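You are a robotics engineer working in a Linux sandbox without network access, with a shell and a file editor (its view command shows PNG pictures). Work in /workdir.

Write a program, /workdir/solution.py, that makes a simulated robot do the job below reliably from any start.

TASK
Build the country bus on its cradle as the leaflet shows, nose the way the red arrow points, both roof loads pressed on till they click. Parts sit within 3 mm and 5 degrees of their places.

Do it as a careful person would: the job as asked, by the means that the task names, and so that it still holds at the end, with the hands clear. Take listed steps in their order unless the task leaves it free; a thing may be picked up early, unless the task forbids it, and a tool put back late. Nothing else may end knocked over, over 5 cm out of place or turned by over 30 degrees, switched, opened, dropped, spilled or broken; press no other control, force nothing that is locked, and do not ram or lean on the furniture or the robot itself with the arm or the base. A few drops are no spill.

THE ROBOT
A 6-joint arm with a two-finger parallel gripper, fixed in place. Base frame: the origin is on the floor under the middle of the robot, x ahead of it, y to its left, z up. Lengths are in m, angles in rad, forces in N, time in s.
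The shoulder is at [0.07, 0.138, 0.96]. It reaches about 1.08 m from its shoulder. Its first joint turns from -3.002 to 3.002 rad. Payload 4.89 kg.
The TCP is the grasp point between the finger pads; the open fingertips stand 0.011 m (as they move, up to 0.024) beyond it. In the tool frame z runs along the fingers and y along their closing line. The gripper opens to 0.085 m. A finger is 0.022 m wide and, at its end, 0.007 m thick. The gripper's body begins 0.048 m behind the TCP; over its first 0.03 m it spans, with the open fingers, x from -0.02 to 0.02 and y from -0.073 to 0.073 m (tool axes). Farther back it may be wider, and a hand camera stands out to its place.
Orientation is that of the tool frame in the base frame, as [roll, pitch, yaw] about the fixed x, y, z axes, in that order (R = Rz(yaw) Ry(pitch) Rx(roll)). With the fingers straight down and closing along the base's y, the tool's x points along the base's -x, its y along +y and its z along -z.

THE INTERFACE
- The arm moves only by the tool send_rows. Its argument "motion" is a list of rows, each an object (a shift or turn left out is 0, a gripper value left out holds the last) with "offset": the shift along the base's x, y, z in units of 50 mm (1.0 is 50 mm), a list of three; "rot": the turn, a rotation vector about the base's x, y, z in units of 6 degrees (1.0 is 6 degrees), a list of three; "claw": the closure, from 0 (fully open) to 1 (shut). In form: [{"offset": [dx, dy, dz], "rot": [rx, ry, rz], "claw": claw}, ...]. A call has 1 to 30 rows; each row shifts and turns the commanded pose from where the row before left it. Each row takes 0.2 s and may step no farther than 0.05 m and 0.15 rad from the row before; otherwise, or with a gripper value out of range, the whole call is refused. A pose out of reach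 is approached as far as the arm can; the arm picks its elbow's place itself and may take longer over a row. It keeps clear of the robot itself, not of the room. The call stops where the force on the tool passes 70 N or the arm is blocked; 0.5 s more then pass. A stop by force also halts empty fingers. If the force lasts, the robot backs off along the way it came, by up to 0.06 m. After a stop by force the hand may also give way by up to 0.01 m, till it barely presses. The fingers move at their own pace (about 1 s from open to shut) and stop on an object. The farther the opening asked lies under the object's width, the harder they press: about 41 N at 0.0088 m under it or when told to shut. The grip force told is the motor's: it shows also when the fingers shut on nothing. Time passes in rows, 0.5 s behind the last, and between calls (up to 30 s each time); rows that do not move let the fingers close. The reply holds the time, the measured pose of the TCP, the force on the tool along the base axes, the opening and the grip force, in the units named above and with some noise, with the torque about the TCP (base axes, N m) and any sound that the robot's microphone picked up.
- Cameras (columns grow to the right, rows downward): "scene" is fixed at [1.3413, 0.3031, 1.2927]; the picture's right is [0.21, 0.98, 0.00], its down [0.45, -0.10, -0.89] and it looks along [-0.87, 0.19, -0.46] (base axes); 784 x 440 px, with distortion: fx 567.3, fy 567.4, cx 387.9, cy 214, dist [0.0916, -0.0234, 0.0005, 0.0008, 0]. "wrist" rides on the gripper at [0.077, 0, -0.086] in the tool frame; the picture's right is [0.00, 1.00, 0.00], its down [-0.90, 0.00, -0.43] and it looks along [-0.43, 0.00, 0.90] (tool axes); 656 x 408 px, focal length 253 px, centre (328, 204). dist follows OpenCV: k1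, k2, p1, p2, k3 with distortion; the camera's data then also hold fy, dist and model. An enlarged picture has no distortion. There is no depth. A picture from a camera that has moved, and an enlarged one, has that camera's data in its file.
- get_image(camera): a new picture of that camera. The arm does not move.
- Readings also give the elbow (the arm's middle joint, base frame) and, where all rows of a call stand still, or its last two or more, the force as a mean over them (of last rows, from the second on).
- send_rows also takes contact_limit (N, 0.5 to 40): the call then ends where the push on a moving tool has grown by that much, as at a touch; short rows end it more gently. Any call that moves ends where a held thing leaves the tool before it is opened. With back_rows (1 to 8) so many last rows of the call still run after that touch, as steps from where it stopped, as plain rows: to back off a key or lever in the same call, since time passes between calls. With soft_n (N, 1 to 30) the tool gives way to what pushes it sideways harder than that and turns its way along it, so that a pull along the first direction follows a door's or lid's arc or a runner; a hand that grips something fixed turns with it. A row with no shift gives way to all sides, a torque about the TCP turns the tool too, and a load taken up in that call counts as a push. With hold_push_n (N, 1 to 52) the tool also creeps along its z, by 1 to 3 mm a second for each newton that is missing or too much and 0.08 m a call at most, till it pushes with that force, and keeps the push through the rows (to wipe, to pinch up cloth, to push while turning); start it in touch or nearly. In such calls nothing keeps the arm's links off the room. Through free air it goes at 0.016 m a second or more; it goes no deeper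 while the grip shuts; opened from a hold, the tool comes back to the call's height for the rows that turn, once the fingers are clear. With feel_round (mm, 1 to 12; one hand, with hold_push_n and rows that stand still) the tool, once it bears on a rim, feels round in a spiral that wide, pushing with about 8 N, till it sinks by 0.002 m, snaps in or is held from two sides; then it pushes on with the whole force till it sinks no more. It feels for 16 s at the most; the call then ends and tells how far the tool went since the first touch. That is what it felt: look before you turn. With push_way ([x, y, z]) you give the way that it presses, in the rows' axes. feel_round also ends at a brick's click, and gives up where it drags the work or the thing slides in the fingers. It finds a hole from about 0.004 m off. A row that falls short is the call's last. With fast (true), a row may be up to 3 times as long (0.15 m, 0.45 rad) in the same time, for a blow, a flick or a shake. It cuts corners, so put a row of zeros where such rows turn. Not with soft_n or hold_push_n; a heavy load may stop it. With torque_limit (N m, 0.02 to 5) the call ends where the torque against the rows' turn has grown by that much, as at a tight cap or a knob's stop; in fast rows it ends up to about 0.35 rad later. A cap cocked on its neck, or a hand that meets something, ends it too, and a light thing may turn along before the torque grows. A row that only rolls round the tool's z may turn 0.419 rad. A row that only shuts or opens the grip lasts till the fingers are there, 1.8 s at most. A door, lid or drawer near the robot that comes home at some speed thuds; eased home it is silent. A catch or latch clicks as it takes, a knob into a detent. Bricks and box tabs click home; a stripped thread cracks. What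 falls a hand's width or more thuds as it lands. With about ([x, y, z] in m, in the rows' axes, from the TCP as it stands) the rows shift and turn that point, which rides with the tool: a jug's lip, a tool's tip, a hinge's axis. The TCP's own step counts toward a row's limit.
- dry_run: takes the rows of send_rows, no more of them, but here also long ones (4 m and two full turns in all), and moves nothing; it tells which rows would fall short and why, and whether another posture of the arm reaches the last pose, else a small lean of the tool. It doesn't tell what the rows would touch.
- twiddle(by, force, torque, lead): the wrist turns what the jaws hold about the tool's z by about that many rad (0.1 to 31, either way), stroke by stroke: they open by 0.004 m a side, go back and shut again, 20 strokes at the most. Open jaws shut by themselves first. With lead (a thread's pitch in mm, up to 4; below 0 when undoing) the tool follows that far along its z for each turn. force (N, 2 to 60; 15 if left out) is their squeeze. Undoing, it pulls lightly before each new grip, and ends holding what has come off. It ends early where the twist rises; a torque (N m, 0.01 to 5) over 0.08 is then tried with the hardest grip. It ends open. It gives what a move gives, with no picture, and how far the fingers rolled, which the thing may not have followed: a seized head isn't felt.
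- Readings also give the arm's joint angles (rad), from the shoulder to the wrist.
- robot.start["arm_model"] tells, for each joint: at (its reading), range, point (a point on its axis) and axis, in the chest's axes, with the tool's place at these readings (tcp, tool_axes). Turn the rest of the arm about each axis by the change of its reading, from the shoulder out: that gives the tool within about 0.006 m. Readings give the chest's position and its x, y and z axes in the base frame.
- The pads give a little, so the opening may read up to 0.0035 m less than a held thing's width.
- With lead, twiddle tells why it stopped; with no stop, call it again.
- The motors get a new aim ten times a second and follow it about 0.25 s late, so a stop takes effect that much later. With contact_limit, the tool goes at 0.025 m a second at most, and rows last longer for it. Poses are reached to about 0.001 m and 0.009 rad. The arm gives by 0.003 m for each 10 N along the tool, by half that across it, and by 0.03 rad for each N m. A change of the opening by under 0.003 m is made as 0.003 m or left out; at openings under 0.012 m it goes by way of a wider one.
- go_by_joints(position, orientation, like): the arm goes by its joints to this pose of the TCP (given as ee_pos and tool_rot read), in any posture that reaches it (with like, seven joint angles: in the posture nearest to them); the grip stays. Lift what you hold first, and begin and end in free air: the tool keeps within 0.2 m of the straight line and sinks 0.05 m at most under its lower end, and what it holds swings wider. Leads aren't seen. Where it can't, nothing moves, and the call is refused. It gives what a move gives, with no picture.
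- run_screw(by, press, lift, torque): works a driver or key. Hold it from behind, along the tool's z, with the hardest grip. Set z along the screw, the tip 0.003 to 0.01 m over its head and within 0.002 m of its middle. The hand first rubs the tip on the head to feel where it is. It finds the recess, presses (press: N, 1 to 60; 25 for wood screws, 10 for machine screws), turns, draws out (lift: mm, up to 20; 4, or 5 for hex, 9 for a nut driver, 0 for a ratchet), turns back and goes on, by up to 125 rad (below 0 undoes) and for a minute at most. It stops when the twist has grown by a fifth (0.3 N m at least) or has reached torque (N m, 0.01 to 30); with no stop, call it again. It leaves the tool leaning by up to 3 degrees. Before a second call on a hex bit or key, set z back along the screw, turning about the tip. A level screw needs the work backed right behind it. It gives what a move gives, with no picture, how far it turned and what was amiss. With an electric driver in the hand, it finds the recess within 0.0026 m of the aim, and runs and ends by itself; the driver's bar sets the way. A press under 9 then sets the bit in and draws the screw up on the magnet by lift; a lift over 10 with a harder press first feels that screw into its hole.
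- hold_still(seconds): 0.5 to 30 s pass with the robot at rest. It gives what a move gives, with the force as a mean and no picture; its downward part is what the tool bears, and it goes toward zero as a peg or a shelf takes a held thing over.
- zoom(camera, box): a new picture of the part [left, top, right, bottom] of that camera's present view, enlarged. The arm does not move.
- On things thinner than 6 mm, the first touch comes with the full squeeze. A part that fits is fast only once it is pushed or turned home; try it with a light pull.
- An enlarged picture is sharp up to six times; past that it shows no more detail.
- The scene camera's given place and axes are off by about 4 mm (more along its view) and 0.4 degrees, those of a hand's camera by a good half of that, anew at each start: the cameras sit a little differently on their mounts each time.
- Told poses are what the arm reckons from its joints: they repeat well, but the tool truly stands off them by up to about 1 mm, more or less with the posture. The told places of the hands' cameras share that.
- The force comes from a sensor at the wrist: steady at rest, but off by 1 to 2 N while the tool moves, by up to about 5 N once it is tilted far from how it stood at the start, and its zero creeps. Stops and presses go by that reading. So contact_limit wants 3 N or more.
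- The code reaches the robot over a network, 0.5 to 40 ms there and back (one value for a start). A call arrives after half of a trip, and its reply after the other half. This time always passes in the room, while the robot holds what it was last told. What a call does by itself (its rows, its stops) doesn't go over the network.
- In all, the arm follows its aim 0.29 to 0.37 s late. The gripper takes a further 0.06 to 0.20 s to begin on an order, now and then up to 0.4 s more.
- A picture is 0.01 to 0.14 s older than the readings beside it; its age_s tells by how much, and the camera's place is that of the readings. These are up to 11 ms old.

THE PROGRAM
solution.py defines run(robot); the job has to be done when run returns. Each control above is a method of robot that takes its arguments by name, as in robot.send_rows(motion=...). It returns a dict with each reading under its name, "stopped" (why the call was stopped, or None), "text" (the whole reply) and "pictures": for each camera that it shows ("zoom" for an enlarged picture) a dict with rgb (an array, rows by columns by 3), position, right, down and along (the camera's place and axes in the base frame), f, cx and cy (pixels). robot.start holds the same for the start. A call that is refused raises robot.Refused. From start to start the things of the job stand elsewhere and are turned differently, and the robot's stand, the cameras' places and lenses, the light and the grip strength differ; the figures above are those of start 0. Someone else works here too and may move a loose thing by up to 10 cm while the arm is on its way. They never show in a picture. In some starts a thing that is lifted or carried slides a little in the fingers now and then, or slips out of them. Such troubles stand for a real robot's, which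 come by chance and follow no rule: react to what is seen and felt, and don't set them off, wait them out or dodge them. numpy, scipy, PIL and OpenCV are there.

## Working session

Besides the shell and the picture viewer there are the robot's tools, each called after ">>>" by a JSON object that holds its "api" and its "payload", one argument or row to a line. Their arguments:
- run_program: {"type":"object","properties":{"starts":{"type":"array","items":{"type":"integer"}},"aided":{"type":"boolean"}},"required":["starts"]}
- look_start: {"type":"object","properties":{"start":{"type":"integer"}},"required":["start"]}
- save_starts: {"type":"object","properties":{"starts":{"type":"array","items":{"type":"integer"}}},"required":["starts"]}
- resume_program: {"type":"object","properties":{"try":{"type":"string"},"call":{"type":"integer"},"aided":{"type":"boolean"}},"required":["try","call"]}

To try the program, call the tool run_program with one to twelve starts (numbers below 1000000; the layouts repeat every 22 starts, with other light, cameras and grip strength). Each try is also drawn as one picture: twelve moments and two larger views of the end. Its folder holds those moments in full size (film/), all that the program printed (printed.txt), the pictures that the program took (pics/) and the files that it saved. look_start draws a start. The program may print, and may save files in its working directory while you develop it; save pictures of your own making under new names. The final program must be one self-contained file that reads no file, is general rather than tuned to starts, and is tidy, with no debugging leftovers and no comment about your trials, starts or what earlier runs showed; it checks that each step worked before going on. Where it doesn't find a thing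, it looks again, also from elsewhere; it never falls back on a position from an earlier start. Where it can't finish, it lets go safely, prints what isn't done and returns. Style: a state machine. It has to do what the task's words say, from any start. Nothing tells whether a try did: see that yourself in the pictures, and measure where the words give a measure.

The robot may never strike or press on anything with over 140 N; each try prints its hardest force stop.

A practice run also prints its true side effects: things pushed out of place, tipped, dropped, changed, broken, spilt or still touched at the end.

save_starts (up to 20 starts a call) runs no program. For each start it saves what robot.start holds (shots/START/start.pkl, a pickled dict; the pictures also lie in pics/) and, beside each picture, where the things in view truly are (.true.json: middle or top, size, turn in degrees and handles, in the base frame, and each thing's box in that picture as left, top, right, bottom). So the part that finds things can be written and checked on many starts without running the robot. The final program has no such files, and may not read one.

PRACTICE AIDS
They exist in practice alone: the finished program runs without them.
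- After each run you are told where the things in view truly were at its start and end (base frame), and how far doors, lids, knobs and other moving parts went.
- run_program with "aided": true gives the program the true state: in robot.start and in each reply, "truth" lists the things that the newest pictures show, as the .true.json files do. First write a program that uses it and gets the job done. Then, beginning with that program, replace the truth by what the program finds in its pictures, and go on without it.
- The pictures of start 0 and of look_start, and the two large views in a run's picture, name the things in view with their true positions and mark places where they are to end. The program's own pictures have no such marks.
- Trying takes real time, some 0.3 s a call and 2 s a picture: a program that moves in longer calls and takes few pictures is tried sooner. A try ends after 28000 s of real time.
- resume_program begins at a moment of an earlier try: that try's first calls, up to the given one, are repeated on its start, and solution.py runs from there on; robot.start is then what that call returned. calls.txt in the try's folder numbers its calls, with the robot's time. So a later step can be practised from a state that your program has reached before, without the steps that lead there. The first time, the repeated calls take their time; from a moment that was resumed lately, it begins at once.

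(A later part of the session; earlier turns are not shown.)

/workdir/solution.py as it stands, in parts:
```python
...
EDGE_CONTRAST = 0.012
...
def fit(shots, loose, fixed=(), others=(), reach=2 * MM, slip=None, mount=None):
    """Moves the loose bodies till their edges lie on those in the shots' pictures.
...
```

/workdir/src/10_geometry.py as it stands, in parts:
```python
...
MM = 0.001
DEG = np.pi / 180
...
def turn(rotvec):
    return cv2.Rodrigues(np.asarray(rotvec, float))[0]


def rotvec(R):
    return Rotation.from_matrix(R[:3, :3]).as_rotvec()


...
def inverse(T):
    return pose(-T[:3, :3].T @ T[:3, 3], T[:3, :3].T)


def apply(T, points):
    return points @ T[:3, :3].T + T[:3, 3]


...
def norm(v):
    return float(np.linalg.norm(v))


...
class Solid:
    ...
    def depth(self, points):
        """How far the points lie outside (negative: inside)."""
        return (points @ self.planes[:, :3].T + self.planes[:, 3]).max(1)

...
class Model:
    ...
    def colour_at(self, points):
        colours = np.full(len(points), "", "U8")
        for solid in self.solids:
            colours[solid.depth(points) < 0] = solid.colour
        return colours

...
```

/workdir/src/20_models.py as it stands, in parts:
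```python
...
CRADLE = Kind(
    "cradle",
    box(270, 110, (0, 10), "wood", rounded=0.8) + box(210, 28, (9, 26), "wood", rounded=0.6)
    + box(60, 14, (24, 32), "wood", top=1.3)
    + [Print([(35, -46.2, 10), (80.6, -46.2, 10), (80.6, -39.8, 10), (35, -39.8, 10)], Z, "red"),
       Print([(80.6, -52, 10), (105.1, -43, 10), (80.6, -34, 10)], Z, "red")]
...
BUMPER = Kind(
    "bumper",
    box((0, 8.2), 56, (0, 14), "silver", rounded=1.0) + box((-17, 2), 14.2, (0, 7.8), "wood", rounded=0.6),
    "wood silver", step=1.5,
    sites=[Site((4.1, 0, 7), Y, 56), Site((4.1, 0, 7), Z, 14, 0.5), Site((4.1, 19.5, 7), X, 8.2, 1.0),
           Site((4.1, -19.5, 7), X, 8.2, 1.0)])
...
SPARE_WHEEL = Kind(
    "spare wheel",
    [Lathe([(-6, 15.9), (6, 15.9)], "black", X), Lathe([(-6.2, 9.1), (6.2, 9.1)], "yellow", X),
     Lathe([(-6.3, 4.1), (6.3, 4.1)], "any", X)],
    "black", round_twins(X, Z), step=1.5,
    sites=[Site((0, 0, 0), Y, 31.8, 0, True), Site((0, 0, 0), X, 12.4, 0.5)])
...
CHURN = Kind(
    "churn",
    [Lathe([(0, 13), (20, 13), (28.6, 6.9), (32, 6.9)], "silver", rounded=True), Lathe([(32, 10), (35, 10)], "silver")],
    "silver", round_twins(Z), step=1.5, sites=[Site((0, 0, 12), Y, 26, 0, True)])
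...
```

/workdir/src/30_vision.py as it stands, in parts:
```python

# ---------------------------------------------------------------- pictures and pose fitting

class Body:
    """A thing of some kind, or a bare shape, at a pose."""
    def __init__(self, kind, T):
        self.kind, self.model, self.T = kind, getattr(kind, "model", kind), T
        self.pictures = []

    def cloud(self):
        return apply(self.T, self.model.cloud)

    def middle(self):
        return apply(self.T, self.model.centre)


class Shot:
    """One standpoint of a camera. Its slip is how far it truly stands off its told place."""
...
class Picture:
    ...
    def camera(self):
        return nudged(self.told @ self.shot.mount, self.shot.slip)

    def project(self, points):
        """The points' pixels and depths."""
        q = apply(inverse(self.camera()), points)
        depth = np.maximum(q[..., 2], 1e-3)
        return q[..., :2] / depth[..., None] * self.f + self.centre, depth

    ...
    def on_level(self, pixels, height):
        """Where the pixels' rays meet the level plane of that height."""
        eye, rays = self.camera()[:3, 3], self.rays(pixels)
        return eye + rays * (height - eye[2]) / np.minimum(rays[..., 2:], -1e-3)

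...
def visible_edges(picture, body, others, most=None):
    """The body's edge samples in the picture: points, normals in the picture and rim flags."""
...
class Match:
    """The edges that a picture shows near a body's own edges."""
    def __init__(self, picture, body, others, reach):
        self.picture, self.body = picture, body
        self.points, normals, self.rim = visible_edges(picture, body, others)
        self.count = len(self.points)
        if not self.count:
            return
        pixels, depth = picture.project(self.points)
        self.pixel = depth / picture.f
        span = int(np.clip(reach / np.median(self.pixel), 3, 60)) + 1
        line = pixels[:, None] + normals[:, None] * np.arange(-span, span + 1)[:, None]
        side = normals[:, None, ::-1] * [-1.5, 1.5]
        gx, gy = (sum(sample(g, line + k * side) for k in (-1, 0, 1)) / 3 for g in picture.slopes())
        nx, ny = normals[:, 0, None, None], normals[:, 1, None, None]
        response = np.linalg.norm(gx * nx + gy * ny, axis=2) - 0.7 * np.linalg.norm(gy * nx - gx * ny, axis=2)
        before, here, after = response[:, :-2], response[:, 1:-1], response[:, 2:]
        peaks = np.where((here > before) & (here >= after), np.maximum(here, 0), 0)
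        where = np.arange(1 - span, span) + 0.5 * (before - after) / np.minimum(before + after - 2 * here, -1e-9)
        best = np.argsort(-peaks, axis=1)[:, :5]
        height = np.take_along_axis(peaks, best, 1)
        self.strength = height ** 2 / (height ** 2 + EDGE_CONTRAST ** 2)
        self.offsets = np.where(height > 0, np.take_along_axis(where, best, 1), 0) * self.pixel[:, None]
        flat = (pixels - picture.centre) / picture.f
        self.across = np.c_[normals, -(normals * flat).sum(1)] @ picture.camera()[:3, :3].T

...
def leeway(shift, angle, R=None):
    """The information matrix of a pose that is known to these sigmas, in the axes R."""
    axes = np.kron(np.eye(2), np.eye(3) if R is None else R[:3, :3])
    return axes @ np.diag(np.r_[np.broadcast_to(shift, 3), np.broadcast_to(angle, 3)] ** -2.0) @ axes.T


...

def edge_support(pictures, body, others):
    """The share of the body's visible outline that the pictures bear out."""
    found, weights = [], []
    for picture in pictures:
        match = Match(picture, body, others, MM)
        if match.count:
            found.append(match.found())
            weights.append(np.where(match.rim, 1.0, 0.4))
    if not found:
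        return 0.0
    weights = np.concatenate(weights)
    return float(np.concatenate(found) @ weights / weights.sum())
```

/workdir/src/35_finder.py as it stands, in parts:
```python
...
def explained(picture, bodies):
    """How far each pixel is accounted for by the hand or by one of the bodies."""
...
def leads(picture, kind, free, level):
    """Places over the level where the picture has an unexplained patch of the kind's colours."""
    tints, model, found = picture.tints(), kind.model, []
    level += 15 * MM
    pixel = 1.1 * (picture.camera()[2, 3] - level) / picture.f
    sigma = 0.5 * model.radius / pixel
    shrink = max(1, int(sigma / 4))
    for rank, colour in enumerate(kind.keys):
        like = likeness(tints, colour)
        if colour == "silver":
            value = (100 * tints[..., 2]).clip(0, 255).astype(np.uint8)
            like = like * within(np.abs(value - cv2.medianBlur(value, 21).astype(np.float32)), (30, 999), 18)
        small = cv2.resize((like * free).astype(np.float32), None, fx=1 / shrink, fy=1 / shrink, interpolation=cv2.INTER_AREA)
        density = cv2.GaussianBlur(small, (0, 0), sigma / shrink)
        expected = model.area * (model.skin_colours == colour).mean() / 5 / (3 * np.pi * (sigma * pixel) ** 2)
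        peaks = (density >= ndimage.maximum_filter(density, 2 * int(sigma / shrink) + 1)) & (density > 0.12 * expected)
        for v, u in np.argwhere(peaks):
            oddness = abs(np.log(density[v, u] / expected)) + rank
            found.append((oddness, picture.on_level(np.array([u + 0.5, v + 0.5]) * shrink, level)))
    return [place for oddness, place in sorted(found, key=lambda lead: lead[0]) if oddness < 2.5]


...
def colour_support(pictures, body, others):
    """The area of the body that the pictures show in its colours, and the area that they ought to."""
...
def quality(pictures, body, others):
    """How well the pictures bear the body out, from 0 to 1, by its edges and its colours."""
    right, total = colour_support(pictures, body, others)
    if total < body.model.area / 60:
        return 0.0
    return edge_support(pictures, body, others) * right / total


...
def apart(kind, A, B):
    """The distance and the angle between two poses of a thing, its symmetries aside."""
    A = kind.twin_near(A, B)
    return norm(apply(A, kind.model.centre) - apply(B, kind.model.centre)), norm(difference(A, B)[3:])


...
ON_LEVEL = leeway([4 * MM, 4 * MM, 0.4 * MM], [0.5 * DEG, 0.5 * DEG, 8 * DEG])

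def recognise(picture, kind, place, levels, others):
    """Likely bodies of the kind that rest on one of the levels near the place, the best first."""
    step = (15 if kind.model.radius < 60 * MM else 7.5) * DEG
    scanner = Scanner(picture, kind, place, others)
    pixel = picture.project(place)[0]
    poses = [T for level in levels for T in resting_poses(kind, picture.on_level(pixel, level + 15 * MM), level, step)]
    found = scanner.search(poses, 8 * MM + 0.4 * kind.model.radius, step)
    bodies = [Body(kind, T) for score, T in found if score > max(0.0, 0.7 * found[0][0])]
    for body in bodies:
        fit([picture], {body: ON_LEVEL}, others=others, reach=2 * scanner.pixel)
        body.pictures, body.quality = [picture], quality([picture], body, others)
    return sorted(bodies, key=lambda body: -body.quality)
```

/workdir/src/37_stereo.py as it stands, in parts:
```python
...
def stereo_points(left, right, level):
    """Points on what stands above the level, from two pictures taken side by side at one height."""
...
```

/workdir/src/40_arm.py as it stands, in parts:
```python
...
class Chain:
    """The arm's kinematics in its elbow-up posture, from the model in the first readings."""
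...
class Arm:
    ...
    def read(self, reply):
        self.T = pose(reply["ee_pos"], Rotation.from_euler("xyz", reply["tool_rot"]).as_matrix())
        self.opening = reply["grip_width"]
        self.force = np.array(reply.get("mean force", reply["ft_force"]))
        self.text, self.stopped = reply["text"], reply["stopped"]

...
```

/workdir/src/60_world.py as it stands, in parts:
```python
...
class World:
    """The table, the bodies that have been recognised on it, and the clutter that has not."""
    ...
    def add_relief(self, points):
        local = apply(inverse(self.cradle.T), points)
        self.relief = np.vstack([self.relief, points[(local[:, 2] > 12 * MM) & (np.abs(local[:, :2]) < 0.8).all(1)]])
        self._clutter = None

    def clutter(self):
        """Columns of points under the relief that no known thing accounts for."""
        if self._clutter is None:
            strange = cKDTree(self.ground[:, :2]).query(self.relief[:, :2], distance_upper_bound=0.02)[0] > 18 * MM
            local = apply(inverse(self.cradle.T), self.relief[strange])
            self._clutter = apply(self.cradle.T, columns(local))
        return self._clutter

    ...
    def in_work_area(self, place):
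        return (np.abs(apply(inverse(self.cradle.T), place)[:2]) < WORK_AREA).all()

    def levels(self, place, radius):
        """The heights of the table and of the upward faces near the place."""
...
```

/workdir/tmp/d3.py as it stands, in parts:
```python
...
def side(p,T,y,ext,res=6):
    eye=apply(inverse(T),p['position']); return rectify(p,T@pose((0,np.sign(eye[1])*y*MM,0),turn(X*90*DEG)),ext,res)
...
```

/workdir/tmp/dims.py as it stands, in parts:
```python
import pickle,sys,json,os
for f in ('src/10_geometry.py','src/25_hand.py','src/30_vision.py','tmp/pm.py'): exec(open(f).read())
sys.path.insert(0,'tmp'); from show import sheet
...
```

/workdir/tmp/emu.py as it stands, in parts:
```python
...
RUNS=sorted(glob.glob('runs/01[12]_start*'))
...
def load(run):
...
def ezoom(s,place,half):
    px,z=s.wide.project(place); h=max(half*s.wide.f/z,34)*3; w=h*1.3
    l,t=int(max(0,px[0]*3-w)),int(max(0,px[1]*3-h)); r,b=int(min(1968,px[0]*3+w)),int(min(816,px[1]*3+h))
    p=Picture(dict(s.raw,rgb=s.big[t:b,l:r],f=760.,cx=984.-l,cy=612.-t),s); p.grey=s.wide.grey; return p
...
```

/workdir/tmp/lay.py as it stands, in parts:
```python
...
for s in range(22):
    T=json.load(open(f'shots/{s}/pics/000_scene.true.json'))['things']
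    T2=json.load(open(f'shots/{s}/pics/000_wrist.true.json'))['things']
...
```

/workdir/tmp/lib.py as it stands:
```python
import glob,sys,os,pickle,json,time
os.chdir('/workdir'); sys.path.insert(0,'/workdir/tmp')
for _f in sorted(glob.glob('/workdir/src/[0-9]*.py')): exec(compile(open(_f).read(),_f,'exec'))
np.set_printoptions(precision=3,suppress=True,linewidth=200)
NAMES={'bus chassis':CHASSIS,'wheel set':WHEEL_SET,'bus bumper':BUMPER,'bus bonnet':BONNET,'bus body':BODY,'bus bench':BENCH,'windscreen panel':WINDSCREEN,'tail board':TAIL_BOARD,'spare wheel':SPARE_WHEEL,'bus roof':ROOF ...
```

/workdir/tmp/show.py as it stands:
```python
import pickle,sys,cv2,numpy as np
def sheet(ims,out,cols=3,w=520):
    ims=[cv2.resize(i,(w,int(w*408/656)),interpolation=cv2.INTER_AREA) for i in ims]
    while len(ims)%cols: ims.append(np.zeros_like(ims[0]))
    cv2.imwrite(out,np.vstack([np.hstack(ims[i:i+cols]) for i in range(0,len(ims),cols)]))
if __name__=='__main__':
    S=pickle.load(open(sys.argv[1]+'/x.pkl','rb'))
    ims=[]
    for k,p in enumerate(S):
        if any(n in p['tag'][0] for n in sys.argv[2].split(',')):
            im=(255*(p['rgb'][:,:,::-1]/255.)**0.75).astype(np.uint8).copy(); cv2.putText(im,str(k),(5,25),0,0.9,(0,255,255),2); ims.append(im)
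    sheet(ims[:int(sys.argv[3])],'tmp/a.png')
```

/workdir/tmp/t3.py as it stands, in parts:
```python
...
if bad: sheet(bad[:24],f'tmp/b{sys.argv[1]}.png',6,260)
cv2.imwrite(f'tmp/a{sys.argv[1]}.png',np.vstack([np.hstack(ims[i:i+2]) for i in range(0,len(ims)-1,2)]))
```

View /workdir/start0/pics/000_scene.png

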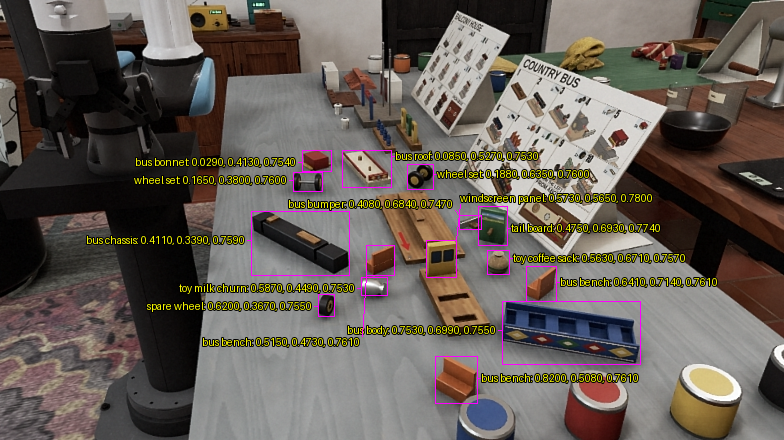

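View /workdir/start0/pics/000_wrist.png

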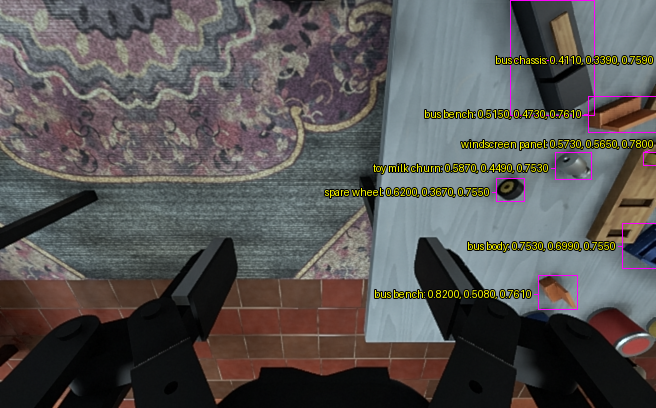

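```bash
cd /workdir; ls shots | tr '\n' ' '; ls shots/0 shots/0/pics; ls runs; python3 - <<'E'
import json,glob
f=glob.glob('shots/0/pics/*scene*.true.json')[0]
for t in json.load(open(f)) if isinstance(json.load(open(f)),list) else json.load(open(f)).get('things',json.load(open(f))): print(t)
E
```

```text
0 1 10 11 12 13 14 15 16 17 18 19 2 20 21 22 23 3 33 34 4 5 6 7 8 9 shots/0:
pics
start.pkl

shots/0/pics:
000_scene.json
000_scene.png
000_scene.true.json
000_wrist.json
000_wrist.png
000_wrist.true.json
002_start1
004_start8
005_start3
006_start20
006_start3
007_start13
008_start5
009_start1
010_start45
011_start12
011_start19
012_start14
012_start16
012_start18
012_start2
012_start21
012_start28
012_start4
012_start7
{'name': 'bus chassis', 'centre': [0.411, 0.339, 0.759], 'size': [0.23, 0.035, 0.038], 'yaw': -145.0, 'tilt': 0, 'foot_top_z': [0.74, 0.778], 'box': [251, 211, 349, 275]}
{'name': 'wheel set', 'centre': [0.188, 0.635, 0.76], 'size': [0.039, 0.058, 0.039], 'yaw': -131.0, 'tilt': 0, 'foot_top_z': [0.74, 0.779], 'box': [407, 164, 433, 189]}
{'name': 'wheel set', 'centre': [0.165, 0.38, 0.76], 'size': [0.039, 0.058, 0.039], 'yaw': 163.0, 'tilt': 0, 'foot_top_z': [0.74, 0.779], 'box': [293, 172, 322, 191]}
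{'name': 'bus bumper', 'centre': [0.408, 0.684, 0.747], 'size': [0.026, 0.056, 0.014], 'yaw': -158.0, 'tilt': 0, 'foot_top_z': [0.74, 0.754], 'box': [459, 215, 481, 229]}
{'name': 'bus bonnet', 'centre': [0.029, 0.413, 0.754], 'size': [0.054, 0.058, 0.028], 'yaw': -157.0, 'tilt': 0, 'foot_top_z': [0.74, 0.768], 'box': [302, 150, 331, 171]}
{'name': 'bus body', 'centre': [0.753, 0.699, 0.755], 'size': [0.178, 0.058, 0.03], 'yaw': -117.0, 'tilt': 0, 'foot_top_z': [0.74, 0.77], 'box': [502, 301, 640, 364]}
{'name': 'bus bench', 'centre': [0.641, 0.714, 0.761], 'size': [0.022, 0.046, 0.042], 'yaw': -147.0, 'tilt': 0, 'foot_top_z': [0.74, 0.782], 'box': [526, 266, 556, 301]}
{'name': 'bus bench', 'centre': [0.82, 0.508, 0.761], 'size': [0.022, 0.046, 0.042], 'yaw': -51.0, 'tilt': 0, 'foot_top_z': [0.74, 0.782], 'box': [435, 356, 477, 403]}
{'name': 'bus bench', 'centre': [0.515, 0.473, 0.761], 'size': [0.022, 0.046, 0.042], 'yaw': -154.0, 'tilt': 0, 'foot_top_z': [0.74, 0.782], 'box': [366, 245, 394, 275]}
{'name': 'windscreen panel', 'centre': [0.573, 0.565, 0.78], 'size': [0.012, 0.046, 0.068], 'yaw': 0.0, 'tilt': 0, 'foot_top_z': [0.746, 0.814], 'box': [426, 240, 456, 277]}
{'name': 'tail board', 'centre': [0.475, 0.693, 0.774], 'size': [0.029, 0.046, 0.068], 'yaw': 142.0, 'tilt': 0, 'foot_top_z': [0.74, 0.808], 'box': [478, 206, 507, 245]}
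{'name': 'spare wheel', 'centre': [0.62, 0.367, 0.755], 'size': [0.012, 0.031, 0.031], 'yaw': 57.0, 'tilt': 0, 'foot_top_z': [0.74, 0.771], 'box': [318, 294, 334, 316]}
{'name': 'bus roof', 'centre': [0.085, 0.527, 0.753], 'size': [0.188, 0.058, 0.026], 'yaw': 10.0, 'tilt': 0, 'foot_top_z': [0.74, 0.766], 'box': [342, 150, 391, 187]}
{'name': 'toy milk churn', 'centre': [0.587, 0.449, 0.753], 'size': [0.026, 0.026, 0.035], 'yaw': 57.0, 'tilt': 90, 'foot_top_z': [0.74, 0.766], 'box': [361, 277, 387, 295]}
{'name': 'toy coffee sack', 'centre': [0.563, 0.671, 0.757], 'size': [0.036, 0.036, 0.034], 'yaw': -145.0, 'tilt': 0, 'foot_top_z': [0.74, 0.774], 'box': [487, 250, 509, 274]}
```

```bash
cd /workdir; cat > tmp/t4.py <<'E'
exec(open('/workdir/tmp/emu.py').read())
ch=Chain(pickle.load(open('shots/0/start.pkl','rb')))
out=[]
for run in RUNS[int(sys.argv[1])::2]:
    D,shots,B=load(run); W=World(ch); W.cradle=B[-1]
    plain=[SPARE_WHEEL,CHURN,BUMPER]
    for b in B:
        if b.kind not in plain: W.add(b)
    for a,b in zip(shots[::2],shots[1::2]): W.add_relief(stereo_points(a.wide,b.wide,0.74))
    C=W.clutter(); C=C[C[:,2]>0.74+0.045]; tree=cKDTree(C)
    for si in range(1,12,2):
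        s=shots[si]; free=1-explained(s.wide,W.bodies); eye=s.wide.camera()[:3,3]
        for k in plain:
            n=0
            for p in leads(s.wide,k,free,0.74):
                px=s.wide.project(p)[0]; r=k.model.radius*s.wide.f/s.wide.project(p)[1]
                if not W.in_work_area(p) or not(60+r<px[0]<596-r and 0.5*r<px[1]<240): continue
                if tree.query(np.linspace(eye,p,80))[0].min()<0.012: continue
                n+=1
                if n>6: break
                z=ezoom(s,p,k.model.radius*1.4+12*MM)
                for rank,b in enumerate(recognise(z,k,p,W.levels(p,15*MM),W.bodies)):
                    e=min((apart(k,b.T,g.T) for g in B if g.kind is k),key=lambda e:e[0])
                    out.append(dict(run=run,si=si,kind=k.name,place=p,T=b.T,q=b.quality,e=e,n=n,rank=rank))
    print(run,len(out),flush=True)
pickle.dump(out,open(f'tmp/cand{sys.argv[1]}.pkl','wb'))
E
export OMP_NUM_THREADS=1; time (python3 tmp/t4.py 0 & python3 tmp/t4.py 1; wait)
```

```text
runs/011_start12 190
runs/011_start19 199
runs/012_start14 376
runs/012_start16 407
runs/012_start18 597
runs/012_start2 615
runs/012_start21 819
runs/012_start28 834
runs/012_start4 1034
runs/012_start7 1026
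real	2m2.283s
user	3m57.347s
sys	0m2.029s
```

```bash
cd /workdir; ls -la tmp/cand*.pkl; cat > tmp/t5.py <<'E'
exec(open('/workdir/tmp/emu.py').read())
import collections
C=pickle.load(open('tmp/cand0.pkl','rb'))+pickle.load(open('tmp/cand1.pkl','rb'))
F=[]
for run in RUNS[int(sys.argv[1])::2]:
    D,shots,B=load(run); plain=[SPARE_WHEEL,CHURN,BUMPER]; others=[b for b in B if b.kind not in plain]
    cloud=cKDTree(np.vstack([b.cloud() for b in others])); last=None
    for c in C:
        if c['run']!=run or c['q']<0.15: continue
        k=K[c['kind']]; s=shots[c['si']]
        key=(c['si'],c['kind'],c['n'])
        if key!=last: z=ezoom(s,c['place'],k.model.radius*1.4+12*MM); last=key
        b=Body(k,c['T']); m=Match(z,b,others,MM)
        if not m.count: continue
        st=m.strength.clip(0,0.99999); h=EDGE_CONTRAST*np.sqrt(st/(1-st))
        close=np.abs(m.offsets)<np.maximum(0.5*MM,1.1*m.pixel)[:,None]
        px=z.project(m.points)[0]; d=px-px.mean(0); 
        r,t=colour_support([z],b,others)
        cl=b.cloud(); pen=max(np.mean(o.model.colour_at(apply(inverse(o.T),cl))!='') for o in others if norm(o.middle()-b.middle())<o.model.radius+0.03) if any(norm(o.middle()-b.middle())<o.model.radius+0.03 for o in others) else 0
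        _,nrm,_=visible_edges(z,b,others)
        F.append(dict(c,h=(h*close).max(1),rim=m.rim,d=d,nrm=nrm,col=r/max(t,1e-9),seen=t/k.model.area,pen=pen,level=cl[:,2].min()-0.74))
pickle.dump(F,open(f'tmp/feat{sys.argv[1]}.pkl','wb'))
E
export OMP_NUM_THREADS=1; time (python3 tmp/t5.py 0 & python3 tmp/t5.py 1; wait)
cat > tmp/t6.py <<'E'
import pickle,numpy as np
np.set_printoptions(precision=2,suppress=True,linewidth=200)
F=pickle.load(open('tmp/feat0.pkl','rb'))+pickle.load(open('tmp/feat1.pkl','rb'))
def q(f,c,sect):
    s=f['h']**2/(f['h']**2+c*c); w=np.where(f['rim'],1,.4); e=s@w/w.sum()
    if sect:
        n=f['nrm']*np.sign((f['nrm']*f['d']).sum(1))[:,None]; a=np.arange(8)*np.pi/4
        W=np.maximum(n@np.array([np.cos(a),np.sin(a)]),0)**2*w[:,None]
        e=np.sqrt(e*((s@W+e*.5)/(W.sum(0)+.5)).min())
    return e*f['col']*(f['pen']<0.03)
for k in ('spare wheel','churn','bumper'):
  for c,sect in ((.012,0),(.025,0),(.012,1),(.02,1),(.03,1)):
    best={}
    for f in F:
        if f['kind']!=k: continue
        key=(f['run'],f['si'],f['n']); v=q(f,c,sect)
        if key not in best or v>best[key][0]: best[key]=(v,f)
    tp={};fp={}
    for v,f in best.values():
        d=tp if f['e'][0]<.012 else fp; d[f['run']]=max(d.get(f['run'],0),v)
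    R=sorted(fp); print(k,c,sect,'TP',np.array([tp.get(r,0) for r in R]),'FP',np.array([fp[r] for r in R]))
E
python3 tmp/t6.py
```

```text
-rw-r--r-- 1 agent agent 270712 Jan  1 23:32 tmp/cand0.pkl
-rw-r--r-- 1 agent agent 269290 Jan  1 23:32 tmp/cand1.pkl
spare wheel 0.012 0 TP [0.89 0.86 0.92 0.83 0.81 0.86 0.95 0.9  0.93 0.76] FP [0.55 0.59 0.41 0.4  0.45 0.36 0.46 0.33 0.33 0.41]
spare wheel 0.025 0 TP [0.87 0.82 0.89 0.78 0.78 0.81 0.92 0.87 0.89 0.71] FP [0.48 0.48 0.39 0.37 0.41 0.26 0.41 0.32 0.28 0.35]
spare wheel 0.012 1 TP [0.89 0.79 0.89 0.7  0.77 0.85 0.93 0.83 0.9  0.7 ] FP [0.17 0.27 0.22 0.17 0.18 0.2  0.2  0.15 0.18 0.21]
spare wheel 0.02 1 TP [0.87 0.74 0.87 0.65 0.75 0.82 0.91 0.79 0.87 0.66] FP [0.13 0.19 0.16 0.15 0.15 0.16 0.15 0.1  0.12 0.14]
spare wheel 0.03 1 TP [0.85 0.7  0.84 0.6  0.71 0.78 0.89 0.74 0.84 0.61] FP [0.12 0.15 0.11 0.13 0.13 0.12 0.12 0.07 0.08 0.1 ]
churn 0.012 0 TP [0.67 0.82 0.81 0.53 0.75 0.75 0.79 0.8  0.76 0.81] FP [0.39 0.39 0.37 0.41 0.36 0.39 0.43 0.36 0.4  0.38]
churn 0.025 0 TP [0.6  0.73 0.73 0.47 0.67 0.66 0.73 0.72 0.62 0.74] FP [0.32 0.31 0.32 0.34 0.32 0.35 0.36 0.33 0.37 0.35]
churn 0.012 1 TP [0.63 0.79 0.72 0.38 0.7  0.7  0.75 0.77 0.7  0.79] FP [0.23 0.25 0.26 0.2  0.19 0.22 0.3  0.31 0.25 0.23]
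churn 0.02 1 TP [0.56 0.74 0.66 0.35 0.62 0.63 0.7  0.72 0.61 0.72] FP [0.19 0.21 0.23 0.17 0.17 0.2  0.27 0.29 0.21 0.18]
churn 0.03 1 TP [0.51 0.67 0.59 0.31 0.54 0.55 0.64 0.66 0.52 0.63] FP [0.16 0.17 0.21 0.15 0.15 0.17 0.23 0.27 0.19 0.14]
bumper 0.012 0 TP [0.68 0.77 0.77 0.78 0.77 0.73 0.86 0.62 0.8  0.75] FP [0.58 0.6  0.67 0.66 0.58 0.69 0.69 0.64 0.6  0.63]
bumper 0.025 0 TP [0.61 0.68 0.7  0.69 0.67 0.67 0.84 0.58 0.74 0.72] FP [0.57 0.57 0.61 0.58 0.56 0.63 0.64 0.58 0.58 0.58]
bumper 0.012 1 TP [0.63 0.66 0.66 0.68 0.64 0.61 0.75 0.49 0.68 0.62] FP [0.43 0.43 0.32 0.39 0.28 0.39 0.34 0.39 0.37 0.37]
bumper 0.02 1 TP [0.58 0.62 0.63 0.58 0.58 0.58 0.72 0.46 0.63 0.54] FP [0.34 0.38 0.3  0.36 0.25 0.36 0.32 0.34 0.37 0.33]
bumper 0.03 1 TP [0.53 0.58 0.58 0.49 0.54 0.54 0.67 0.42 0.56 0.46] FP [0.26 0.34 0.27 0.36 0.23 0.33 0.29 0.31 0.37 0.29]
real	0m5.521s
user	0m9.890s
sys	0m0.722s
```

```bash
cd /workdir; python3 - <<'E'
import re
p='src/30_vision.py'; s=open(p).read()
i=s.index('def edge_support')
s=s[:i]+'''def edge_support(pictures, body, others):
    """How much of the body's visible outline the pictures bear out, on the whole and on its weakest side."""
    compass = np.array([np.cos(np.arange(8) * np.pi / 4), np.sin(np.arange(8) * np.pi / 4)])
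    found, weights, sides = [], [], []
    for picture in pictures:
        match = Match(picture, body, others, MM)
        if match.count:
            outward = np.sign((match.normals * (match.pixels - match.pixels.mean(0))).sum(1, keepdims=True))
            found.append(match.found())
            weights.append(np.where(match.rim, 1.0, 0.4))
            sides.append(np.maximum(outward * match.normals @ compass, 0) ** 2)
    if not found:
        return 0.0
    found, weights = np.concatenate(found), np.concatenate(weights)
    sides, whole = np.vstack(sides) * weights[:, None], found @ weights / weights.sum()
    return float(np.sqrt(whole * ((found @ sides + whole / 2) / (sides.sum(0) + 0.5)).min()))
'''
s=s.replace('''        pixels, depth = picture.project(self.points)
        self.pixel = depth / picture.f
''','''        pixels, depth = picture.project(self.points)
        self.pixels, self.normals, self.pixel = pixels, normals, depth / picture.f
''')
s=s.replace('''        self.pictures = []

    def cloud(self):
        return apply(self.T, self.model.cloud)
''','''        self.pictures, self.quality = [], 0.0

    def cloud(self):
        return apply(self.T, self.model.cloud)

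    def cuts(self, other):
        """Whether a good part of this body lies inside the other."""
        if norm(self.middle() - other.middle()) > self.model.radius + other.model.radius:
            return False
        points = apply(inverse(other.T), self.cloud())
        return np.mean(np.min([solid.depth(points) for solid in other.model.solids], 0) < -1.5 * MM) > 0.03
''')
open(p,'w').write(s)
p='src/35_finder.py'; s=open(p).read()
s=s.replace('''    if total < body.model.area / 60:
''','''    if total < body.model.area / 60 or any(body.cuts(other) for other in others if other is not body):
''')
open(p,'w').write(s)
E
cat > tmp/t7.py <<'E'
exec(open('/workdir/tmp/emu.py').read())
ims=[]
for d in sorted(glob.glob('shots/*'),key=lambda s:int(s.split('/')[1]))[int(sys.argv[1])::2]:
    S=pickle.load(open(d+'/start.pkl','rb')); T=json.load(open(d+'/pics/000_scene.true.json'))
    T=T if isinstance(T,list) else T['things']
    ws=[t for t in T if t['name']=='windscreen panel']
    if not ws: print(d,'no ws'); continue
    ws=ws[0]; R=turn(Z*ws['yaw']*DEG); c=np.array(ws['centre'])+R@[-.1926,.0097,0]; c[2]=0.74
    pic=Picture(S['pictures']['scene'],Shot()); t0=time.time()
    free=np.ones(pic.rgb.shape[:2],np.float32)
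    L=leads(pic,CRADLE,free,0.75); px=pic.project(c+Z*0.015)[0]
    print(d,np.round(pic.camera()[:3,3],2),'dist',round(norm(c-pic.camera()[:3,3]),2),px.round(),len(L),[int(norm(p[:2]-c[:2])*1e3) for p in L],flush=True)
    im=pic.rgb[:,:,::-1].copy()
    for n,p in enumerate(L): cv2.putText(im,str(n),tuple(pic.project(p)[0].astype(int)),0,.7,(0,255,255),2)
    ims.append(im)
sheet(ims[:12],f'tmp/a{sys.argv[1]}.png',3,600)
E
export OMP_NUM_THREADS=1; python3 tmp/t7.py 0; python3 tmp/t7.py 1
```

```text
shots/0 [1.34 0.3  1.29] dist 1.14 [420. 222.] 2 [113, 3573]
shots/2 [ 1.39 -0.34  1.24] dist 1.45 [386. 250.] 2 [865, 109]
shots/4 [ 1.42 -0.18  1.19] dist 1.39 [408. 249.] 1 [99]
shots/6 [1.47 0.02 1.22] dist 1.42 [433. 241.] 2 [52, 801]
shots/8 [-0.32  0.05  1.22] dist 1.02 [375. 266.] 2 [555, 24]
shots/10 [ 1.62 -0.07  1.34] dist 1.44 [438. 231.] 3 [720, 121, 8461]
shots/12 [ 0.05 -1.14  1.27] dist 1.09 [380. 233.] 2 [134, 3595]
shots/14 [-0.54  0.07  1.17] dist 1.11 [331. 244.] 2 [2364, 578]
shots/16 [ 1.09 -0.13  1.2 ] dist 1.07 [354. 235.] 2 [114, 687]
shots/18 [-0.48  0.98  1.13] dist 1.0 [365. 235.] 2 [2120, 539]
shots/20 [ 0.94 -0.09  1.29] dist 1.06 [371. 202.] 3 [102, 1200, 2992]
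shots/22 [1.36 0.39 1.27] dist 1.13 [421. 225.] 2 [156, 4584]
shots/33 [-0.16  0.42  1.31] dist 1.07 [356. 212.] 3 [2569, 570, 24]
shots/1 [1.14 0.13 1.25] dist 1.05 [378. 240.] 2 [109, 5332]
shots/3 [1.27 0.22 1.23] dist 1.13 [438. 235.] 2 [138, 6655]
shots/5 [1.15 0.08 1.14] dist 1.0 [400. 247.] 1 [171]
shots/7 [1.3  0.41 1.19] dist 1.04 [394. 224.] 1 [153]
shots/9 [ 1.05 -0.28  1.27] dist 1.22 [393. 249.] 4 [690, 9486, 84, 703]
shots/11 [ 0.69 -1.14  1.45] dist 1.49 [416. 225.] 3 [782, 75, 3948]
shots/13 [1.3  0.32 1.11] dist 1.09 [433. 247.] 1 [128]
shots/15 [-0.38  0.34  1.27] dist 0.96 [361. 255.] 2 [3166, 1063]
shots/17 [-0.32  0.18  1.28] dist 0.97 [375. 248.] 3 [3195, 15, 453]
shots/19 [1.28 0.29 1.32] dist 1.16 [367. 228.] 2 [91, 2850]
shots/21 [1.54 0.18 1.39] dist 1.42 [401. 232.] 3 [101, 750, 5256]
shots/23 [1.58 0.22 1.11] dist 1.35 [390. 267.] 1 [245]
shots/34 [-0.01 -1.11  1.23] dist 1.09 [366. 242.] 1 [124]
```

View /workdir/tmp/a0.png

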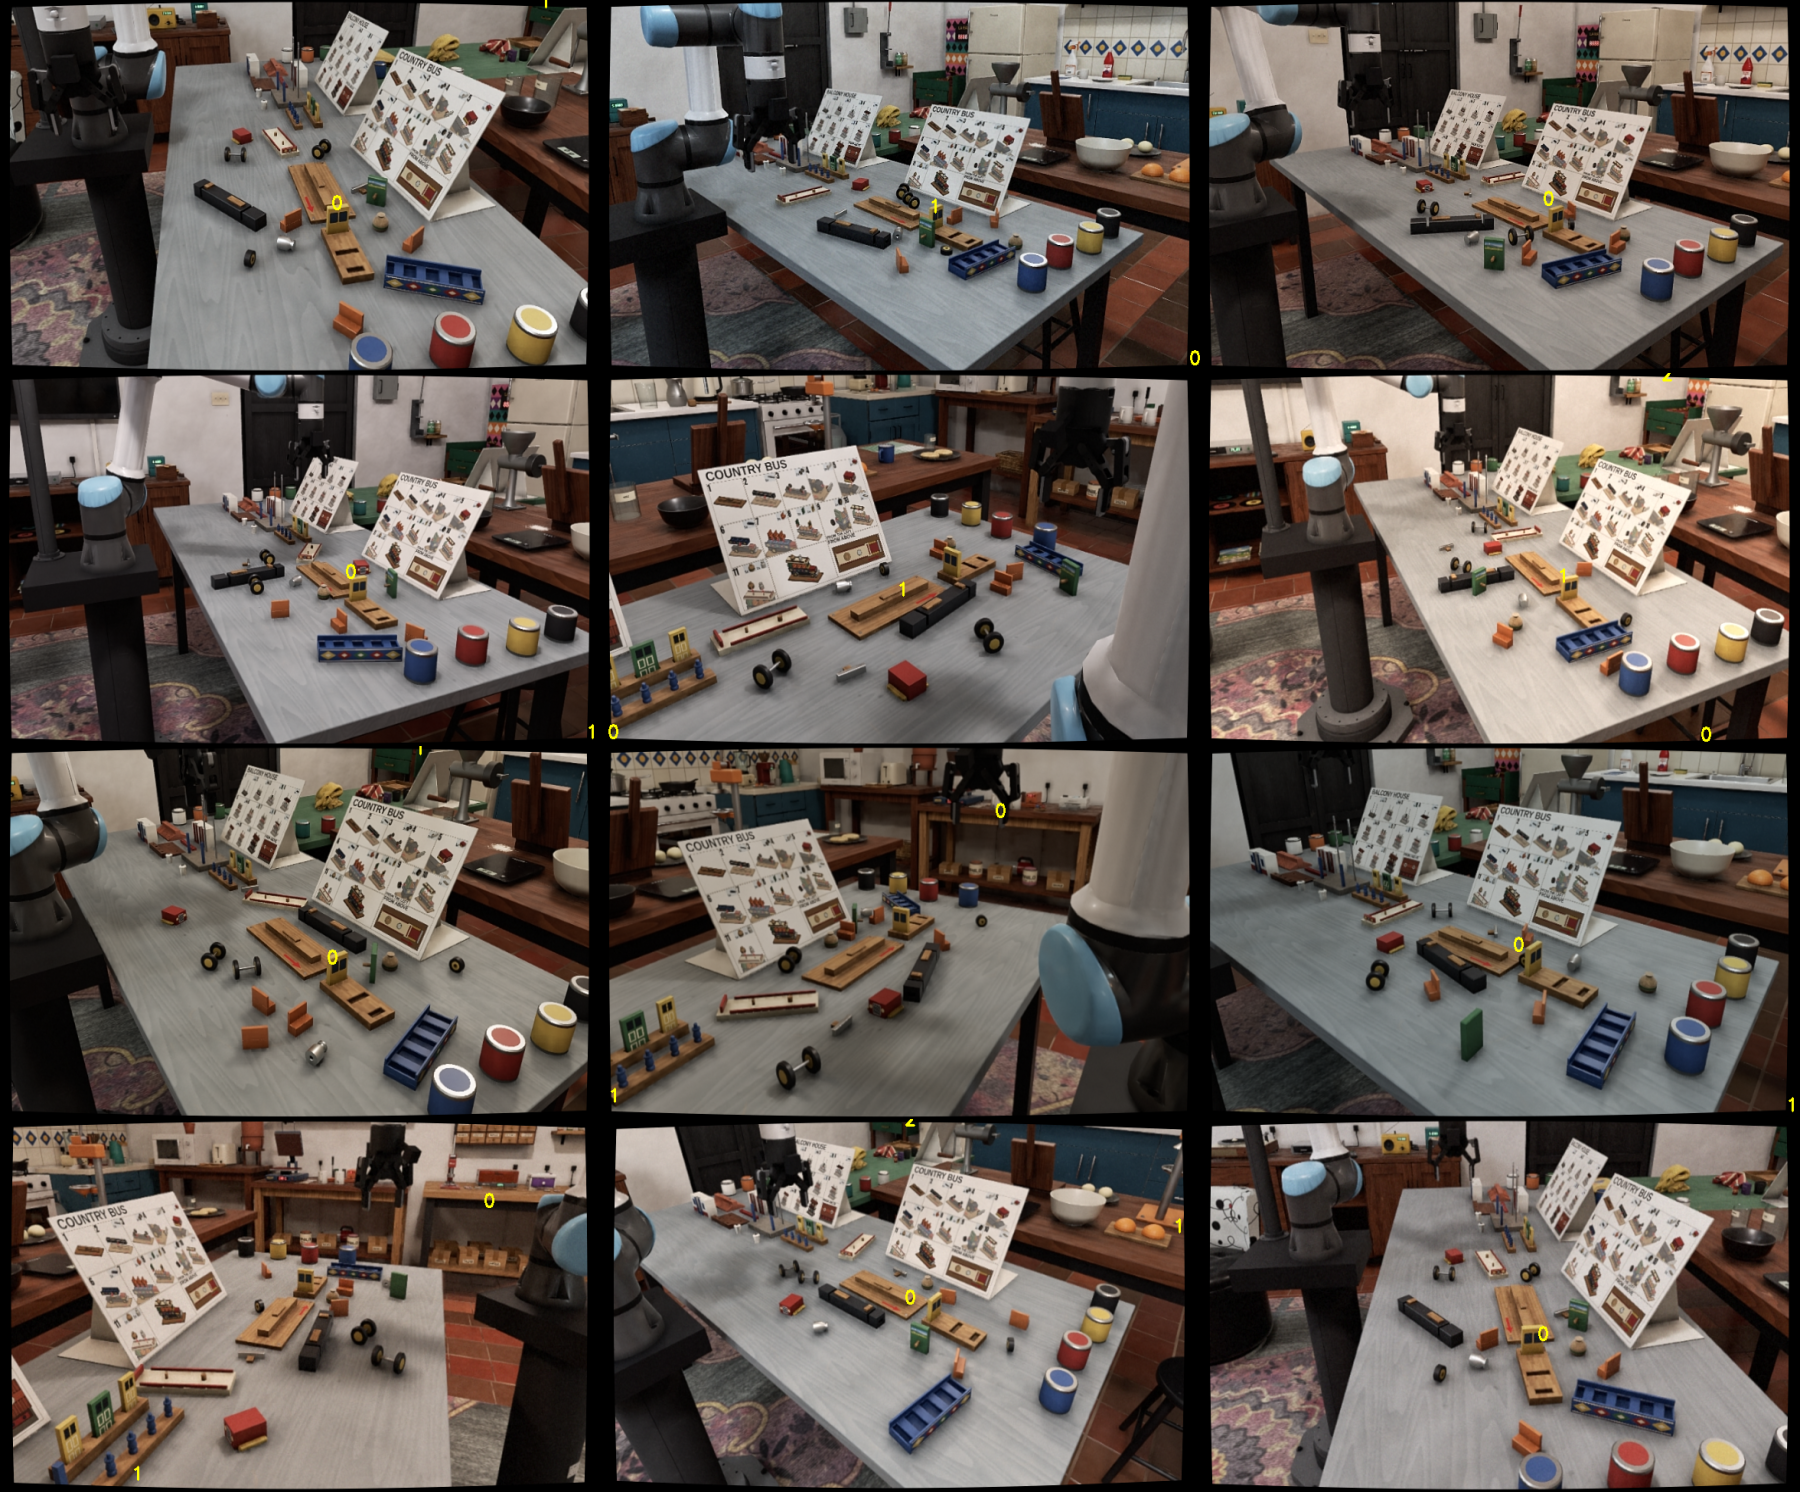

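```bash
cd /workdir; python3 - <<'E'
p='src/35_finder.py'; s=open(p).read()
s=s.replace('''    pixel = 1.1 * (picture.camera()[2, 3] - level) / picture.f
''','''    pixel = picture.project(picture.on_level(picture.centre, level))[1] / picture.f
''')
s=s.replace('''def recognise(picture, kind, place, levels, others):''','''def recognise(picture, kind, place, levels, others, give=ON_LEVEL):''')
s=s.replace("fit([picture], {body: ON_LEVEL}, others=others, reach=2 * scanner.pixel)","fit([picture], {body: give}, others=others, reach=2 * scanner.pixel)")
open(p,'w').write(s)
E
cat > tmp/t7.py <<'E'
exec(open('/workdir/tmp/emu.py').read())
for d in sorted(glob.glob('shots/*'),key=lambda s:int(s.split('/')[1]))[int(sys.argv[1])::2]:
    S=pickle.load(open(d+'/start.pkl','rb')); T=json.load(open(d+'/pics/000_scene.true.json'))
    T=T if isinstance(T,list) else T['things']
    ws=[t for t in T if t['name']=='windscreen panel'][0]
    R=turn(Z*ws['yaw']*DEG); c=np.array(ws['centre'])+R@[-.1926,.0097,0]; c[2]=0.74
    pic=Picture(S['pictures']['scene'],Shot()); t0=time.time()
    free=np.ones(pic.rgb.shape[:2],np.float32)
    L=[p for p in leads(pic,CRADLE,free,0.70) if norm(p[:2])<1.2]; res=[]
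    for p in L[:4]:
        r=recognise(pic,CRADLE,p,np.arange(0.6,0.9,0.03),[],leeway(20*MM,[.5*DEG,.5*DEG,8*DEG]))
        res+=[(round(b.quality,2),((b.T[:3,3]-c)*1e3).round().tolist(),round(norm(rotvec(b.T[:3,:3]@R.T))/DEG)) for b in r]
    print(d,len(L),round(time.time()-t0,1),sorted(res)[::-1][:3],flush=True)
E
export OMP_NUM_THREADS=1; python3 tmp/t7.py 0 > tmp/o0 & python3 tmp/t7.py 1 > tmp/o1; wait; cat tmp/o0 tmp/o1
```

```text
shots/0 2 2.1 [(np.float64(0.43), [-279.0, 62.0, -128.0], 5), (np.float64(0.41), [-278.0, 61.0, -127.0], 175), (np.float64(0.28), [-288.0, 53.0, -138.0], 169)]
shots/2 3 2.8 [(np.float64(0.58), [-343.0, 245.0, -137.0], 178), (np.float64(0.46), [-373.0, 276.0, -145.0], 171), (np.float64(0.44), [-376.0, 280.0, -145.0], 12)]
shots/4 5 3.7 [(np.float64(0.45), [-324.0, 248.0, -128.0], 166), (np.float64(0.43), [-202.0, 159.0, -75.0], 180), (np.float64(0.43), [-378.0, 282.0, -144.0], 12)]
shots/6 4 3.7 [(np.float64(0.48), [-401.0, 157.0, -139.0], 1), (np.float64(0.41), [-398.0, 158.0, -138.0], 179), (np.float64(0.35), [-376.0, 159.0, -131.0], 164)]
shots/8 2 1.9 [(np.float64(0.37), [72.0, 73.0, -57.0], 1), (np.float64(0.28), [144.0, 146.0, -119.0], 13), (np.float64(0.25), [186.0, 233.0, -182.0], 168)]
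shots/10 4 4.3 [(np.float64(0.33), [-189.0, 103.0, -98.0], 3), (np.float64(0.26), [-283.0, 145.0, -137.0], 165), (np.float64(0.2), [-272.0, 168.0, -158.0], 174)]
shots/12 1 1.1 [(np.float64(0.47), [72.0, 129.0, -74.0], 177), (np.float64(0.46), [93.0, 184.0, -96.0], 1), (np.float64(0.23), [155.0, 250.0, -153.0], 163)]
shots/14 3 3.0 [(np.float64(0.56), [38.0, 12.0, -22.0], 1), (np.float64(0.41), [231.0, 168.0, -152.0], 179), (np.float64(0.28), [213.0, 174.0, -141.0], 168)]
shots/16 5 4.2 [(np.float64(0.39), [-183.0, 183.0, -107.0], 177), (np.float64(0.36), [-205.0, 285.0, -167.0], 2), (np.float64(0.29), [73.0, 240.0, -155.0], 179)]
shots/18 3 3.4 [(np.float64(0.44), [404.0, -1328.0, -88.0], 104), (np.float64(0.37), [528.0, -1543.0, -141.0], 75), (np.float64(0.36), [577.0, -1499.0, -137.0], 47)]
shots/20 1 1.3 [(np.float64(0.63), [-1.0, -3.0, 3.0], 1), (np.float64(0.55), [-20.0, 12.0, -9.0], 180), (np.float64(0.32), [-160.0, 125.0, -112.0], 14)]
shots/22 1 1.2 [(np.float64(0.51), [-21.0, 3.0, -6.0], 1), (np.float64(0.35), [-321.0, 52.0, -144.0], 171), (np.float64(0.3), [-314.0, 38.0, -139.0], 171)]
shots/33 3 3.3 [(np.float64(0.56), [53.0, -15.0, -24.0], 179), (np.float64(0.54), [55.0, -16.0, -25.0], 1), (np.float64(0.2), [183.0, -44.0, -126.0], 169)]
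shots/1 3 2.9 [(np.float64(0.46), [-227.0, 100.0, -126.0], 179), (np.float64(0.36), [-215.0, 111.0, -117.0], 6), (np.float64(0.28), [-191.0, 81.0, -104.0], 163)]
shots/3 3 2.8 [(np.float64(0.41), [-262.0, 88.0, -131.0], 178), (np.float64(0.39), [-267.0, 90.0, -133.0], 2), (np.float64(0.29), [-254.0, 86.0, -126.0], 13)]
shots/5 4 3.7 [(np.float64(0.49), [-126.0, 66.0, -54.0], 179), (np.float64(0.38), [-316.0, 163.0, -144.0], 164), (np.float64(0.34), [-273.0, 186.0, -166.0], 1)]
shots/7 4 3.9 [(np.float64(0.49), [5.0, 1.0, 8.0], 0), (np.float64(0.3), [-360.0, 50.0, -145.0], 172), (np.float64(0.28), [-337.0, 56.0, -135.0], 166)]
shots/9 4 4.1 [(np.float64(0.55), [-12.0, 6.0, -4.0], 1), (np.float64(0.31), [-211.0, 239.0, -150.0], 15), (np.float64(0.29), [-212.0, 236.0, -151.0], 167)]
shots/11 3 3.1 [(np.float64(0.46), [-15.0, 239.0, -119.0], 180), (np.float64(0.46), [-15.0, 219.0, -108.0], 1), (np.float64(0.25), [27.0, 290.0, -166.0], 166)]
shots/13 4 4.1 [(np.float64(0.39), [-94.0, 148.0, -159.0], 1), (np.float64(0.36), [-451.0, 129.0, -155.0], 179), (np.float64(0.31), [-487.0, 134.0, -149.0], 159)]
shots/15 3 3.0 [(np.float64(0.31), [173.0, 51.0, -162.0], 180), (np.float64(0.28), [169.0, 47.0, -152.0], 1), (np.float64(0.18), [143.0, 49.0, -116.0], 158)]
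shots/17 3 3.2 [(np.float64(0.55), [34.0, 16.0, -26.0], 2), (np.float64(0.52), [44.0, 23.0, -33.0], 179), (np.float64(0.26), [76.0, 30.0, -68.0], 162)]
shots/19 3 3.4 [(np.float64(0.33), [-270.0, 85.0, -133.0], 5), (np.float64(0.32), [-242.0, 63.0, -120.0], 9), (np.float64(0.32), [-271.0, 86.0, -134.0], 175)]
shots/21 3 3.3 [(np.float64(0.41), [-283.0, 100.0, -135.0], 4), (np.float64(0.4), [-298.0, 108.0, -144.0], 177), (np.float64(0.34), [-340.0, 119.0, -160.0], 17)]
shots/23 6 4.5 [(np.float64(0.42), [-506.0, 114.0, -143.0], 179), (np.float64(0.4), [-535.0, 124.0, -153.0], 1), (np.float64(0.36), [-187.0, 146.0, -158.0], 179)]
shots/34 5 4.1 [(np.float64(0.46), [76.0, 120.0, -62.0], 2), (np.float64(0.35), [228.0, -2.0, -203.0], 180), (np.float64(0.3), [162.0, 240.0, -146.0], 166)]
```

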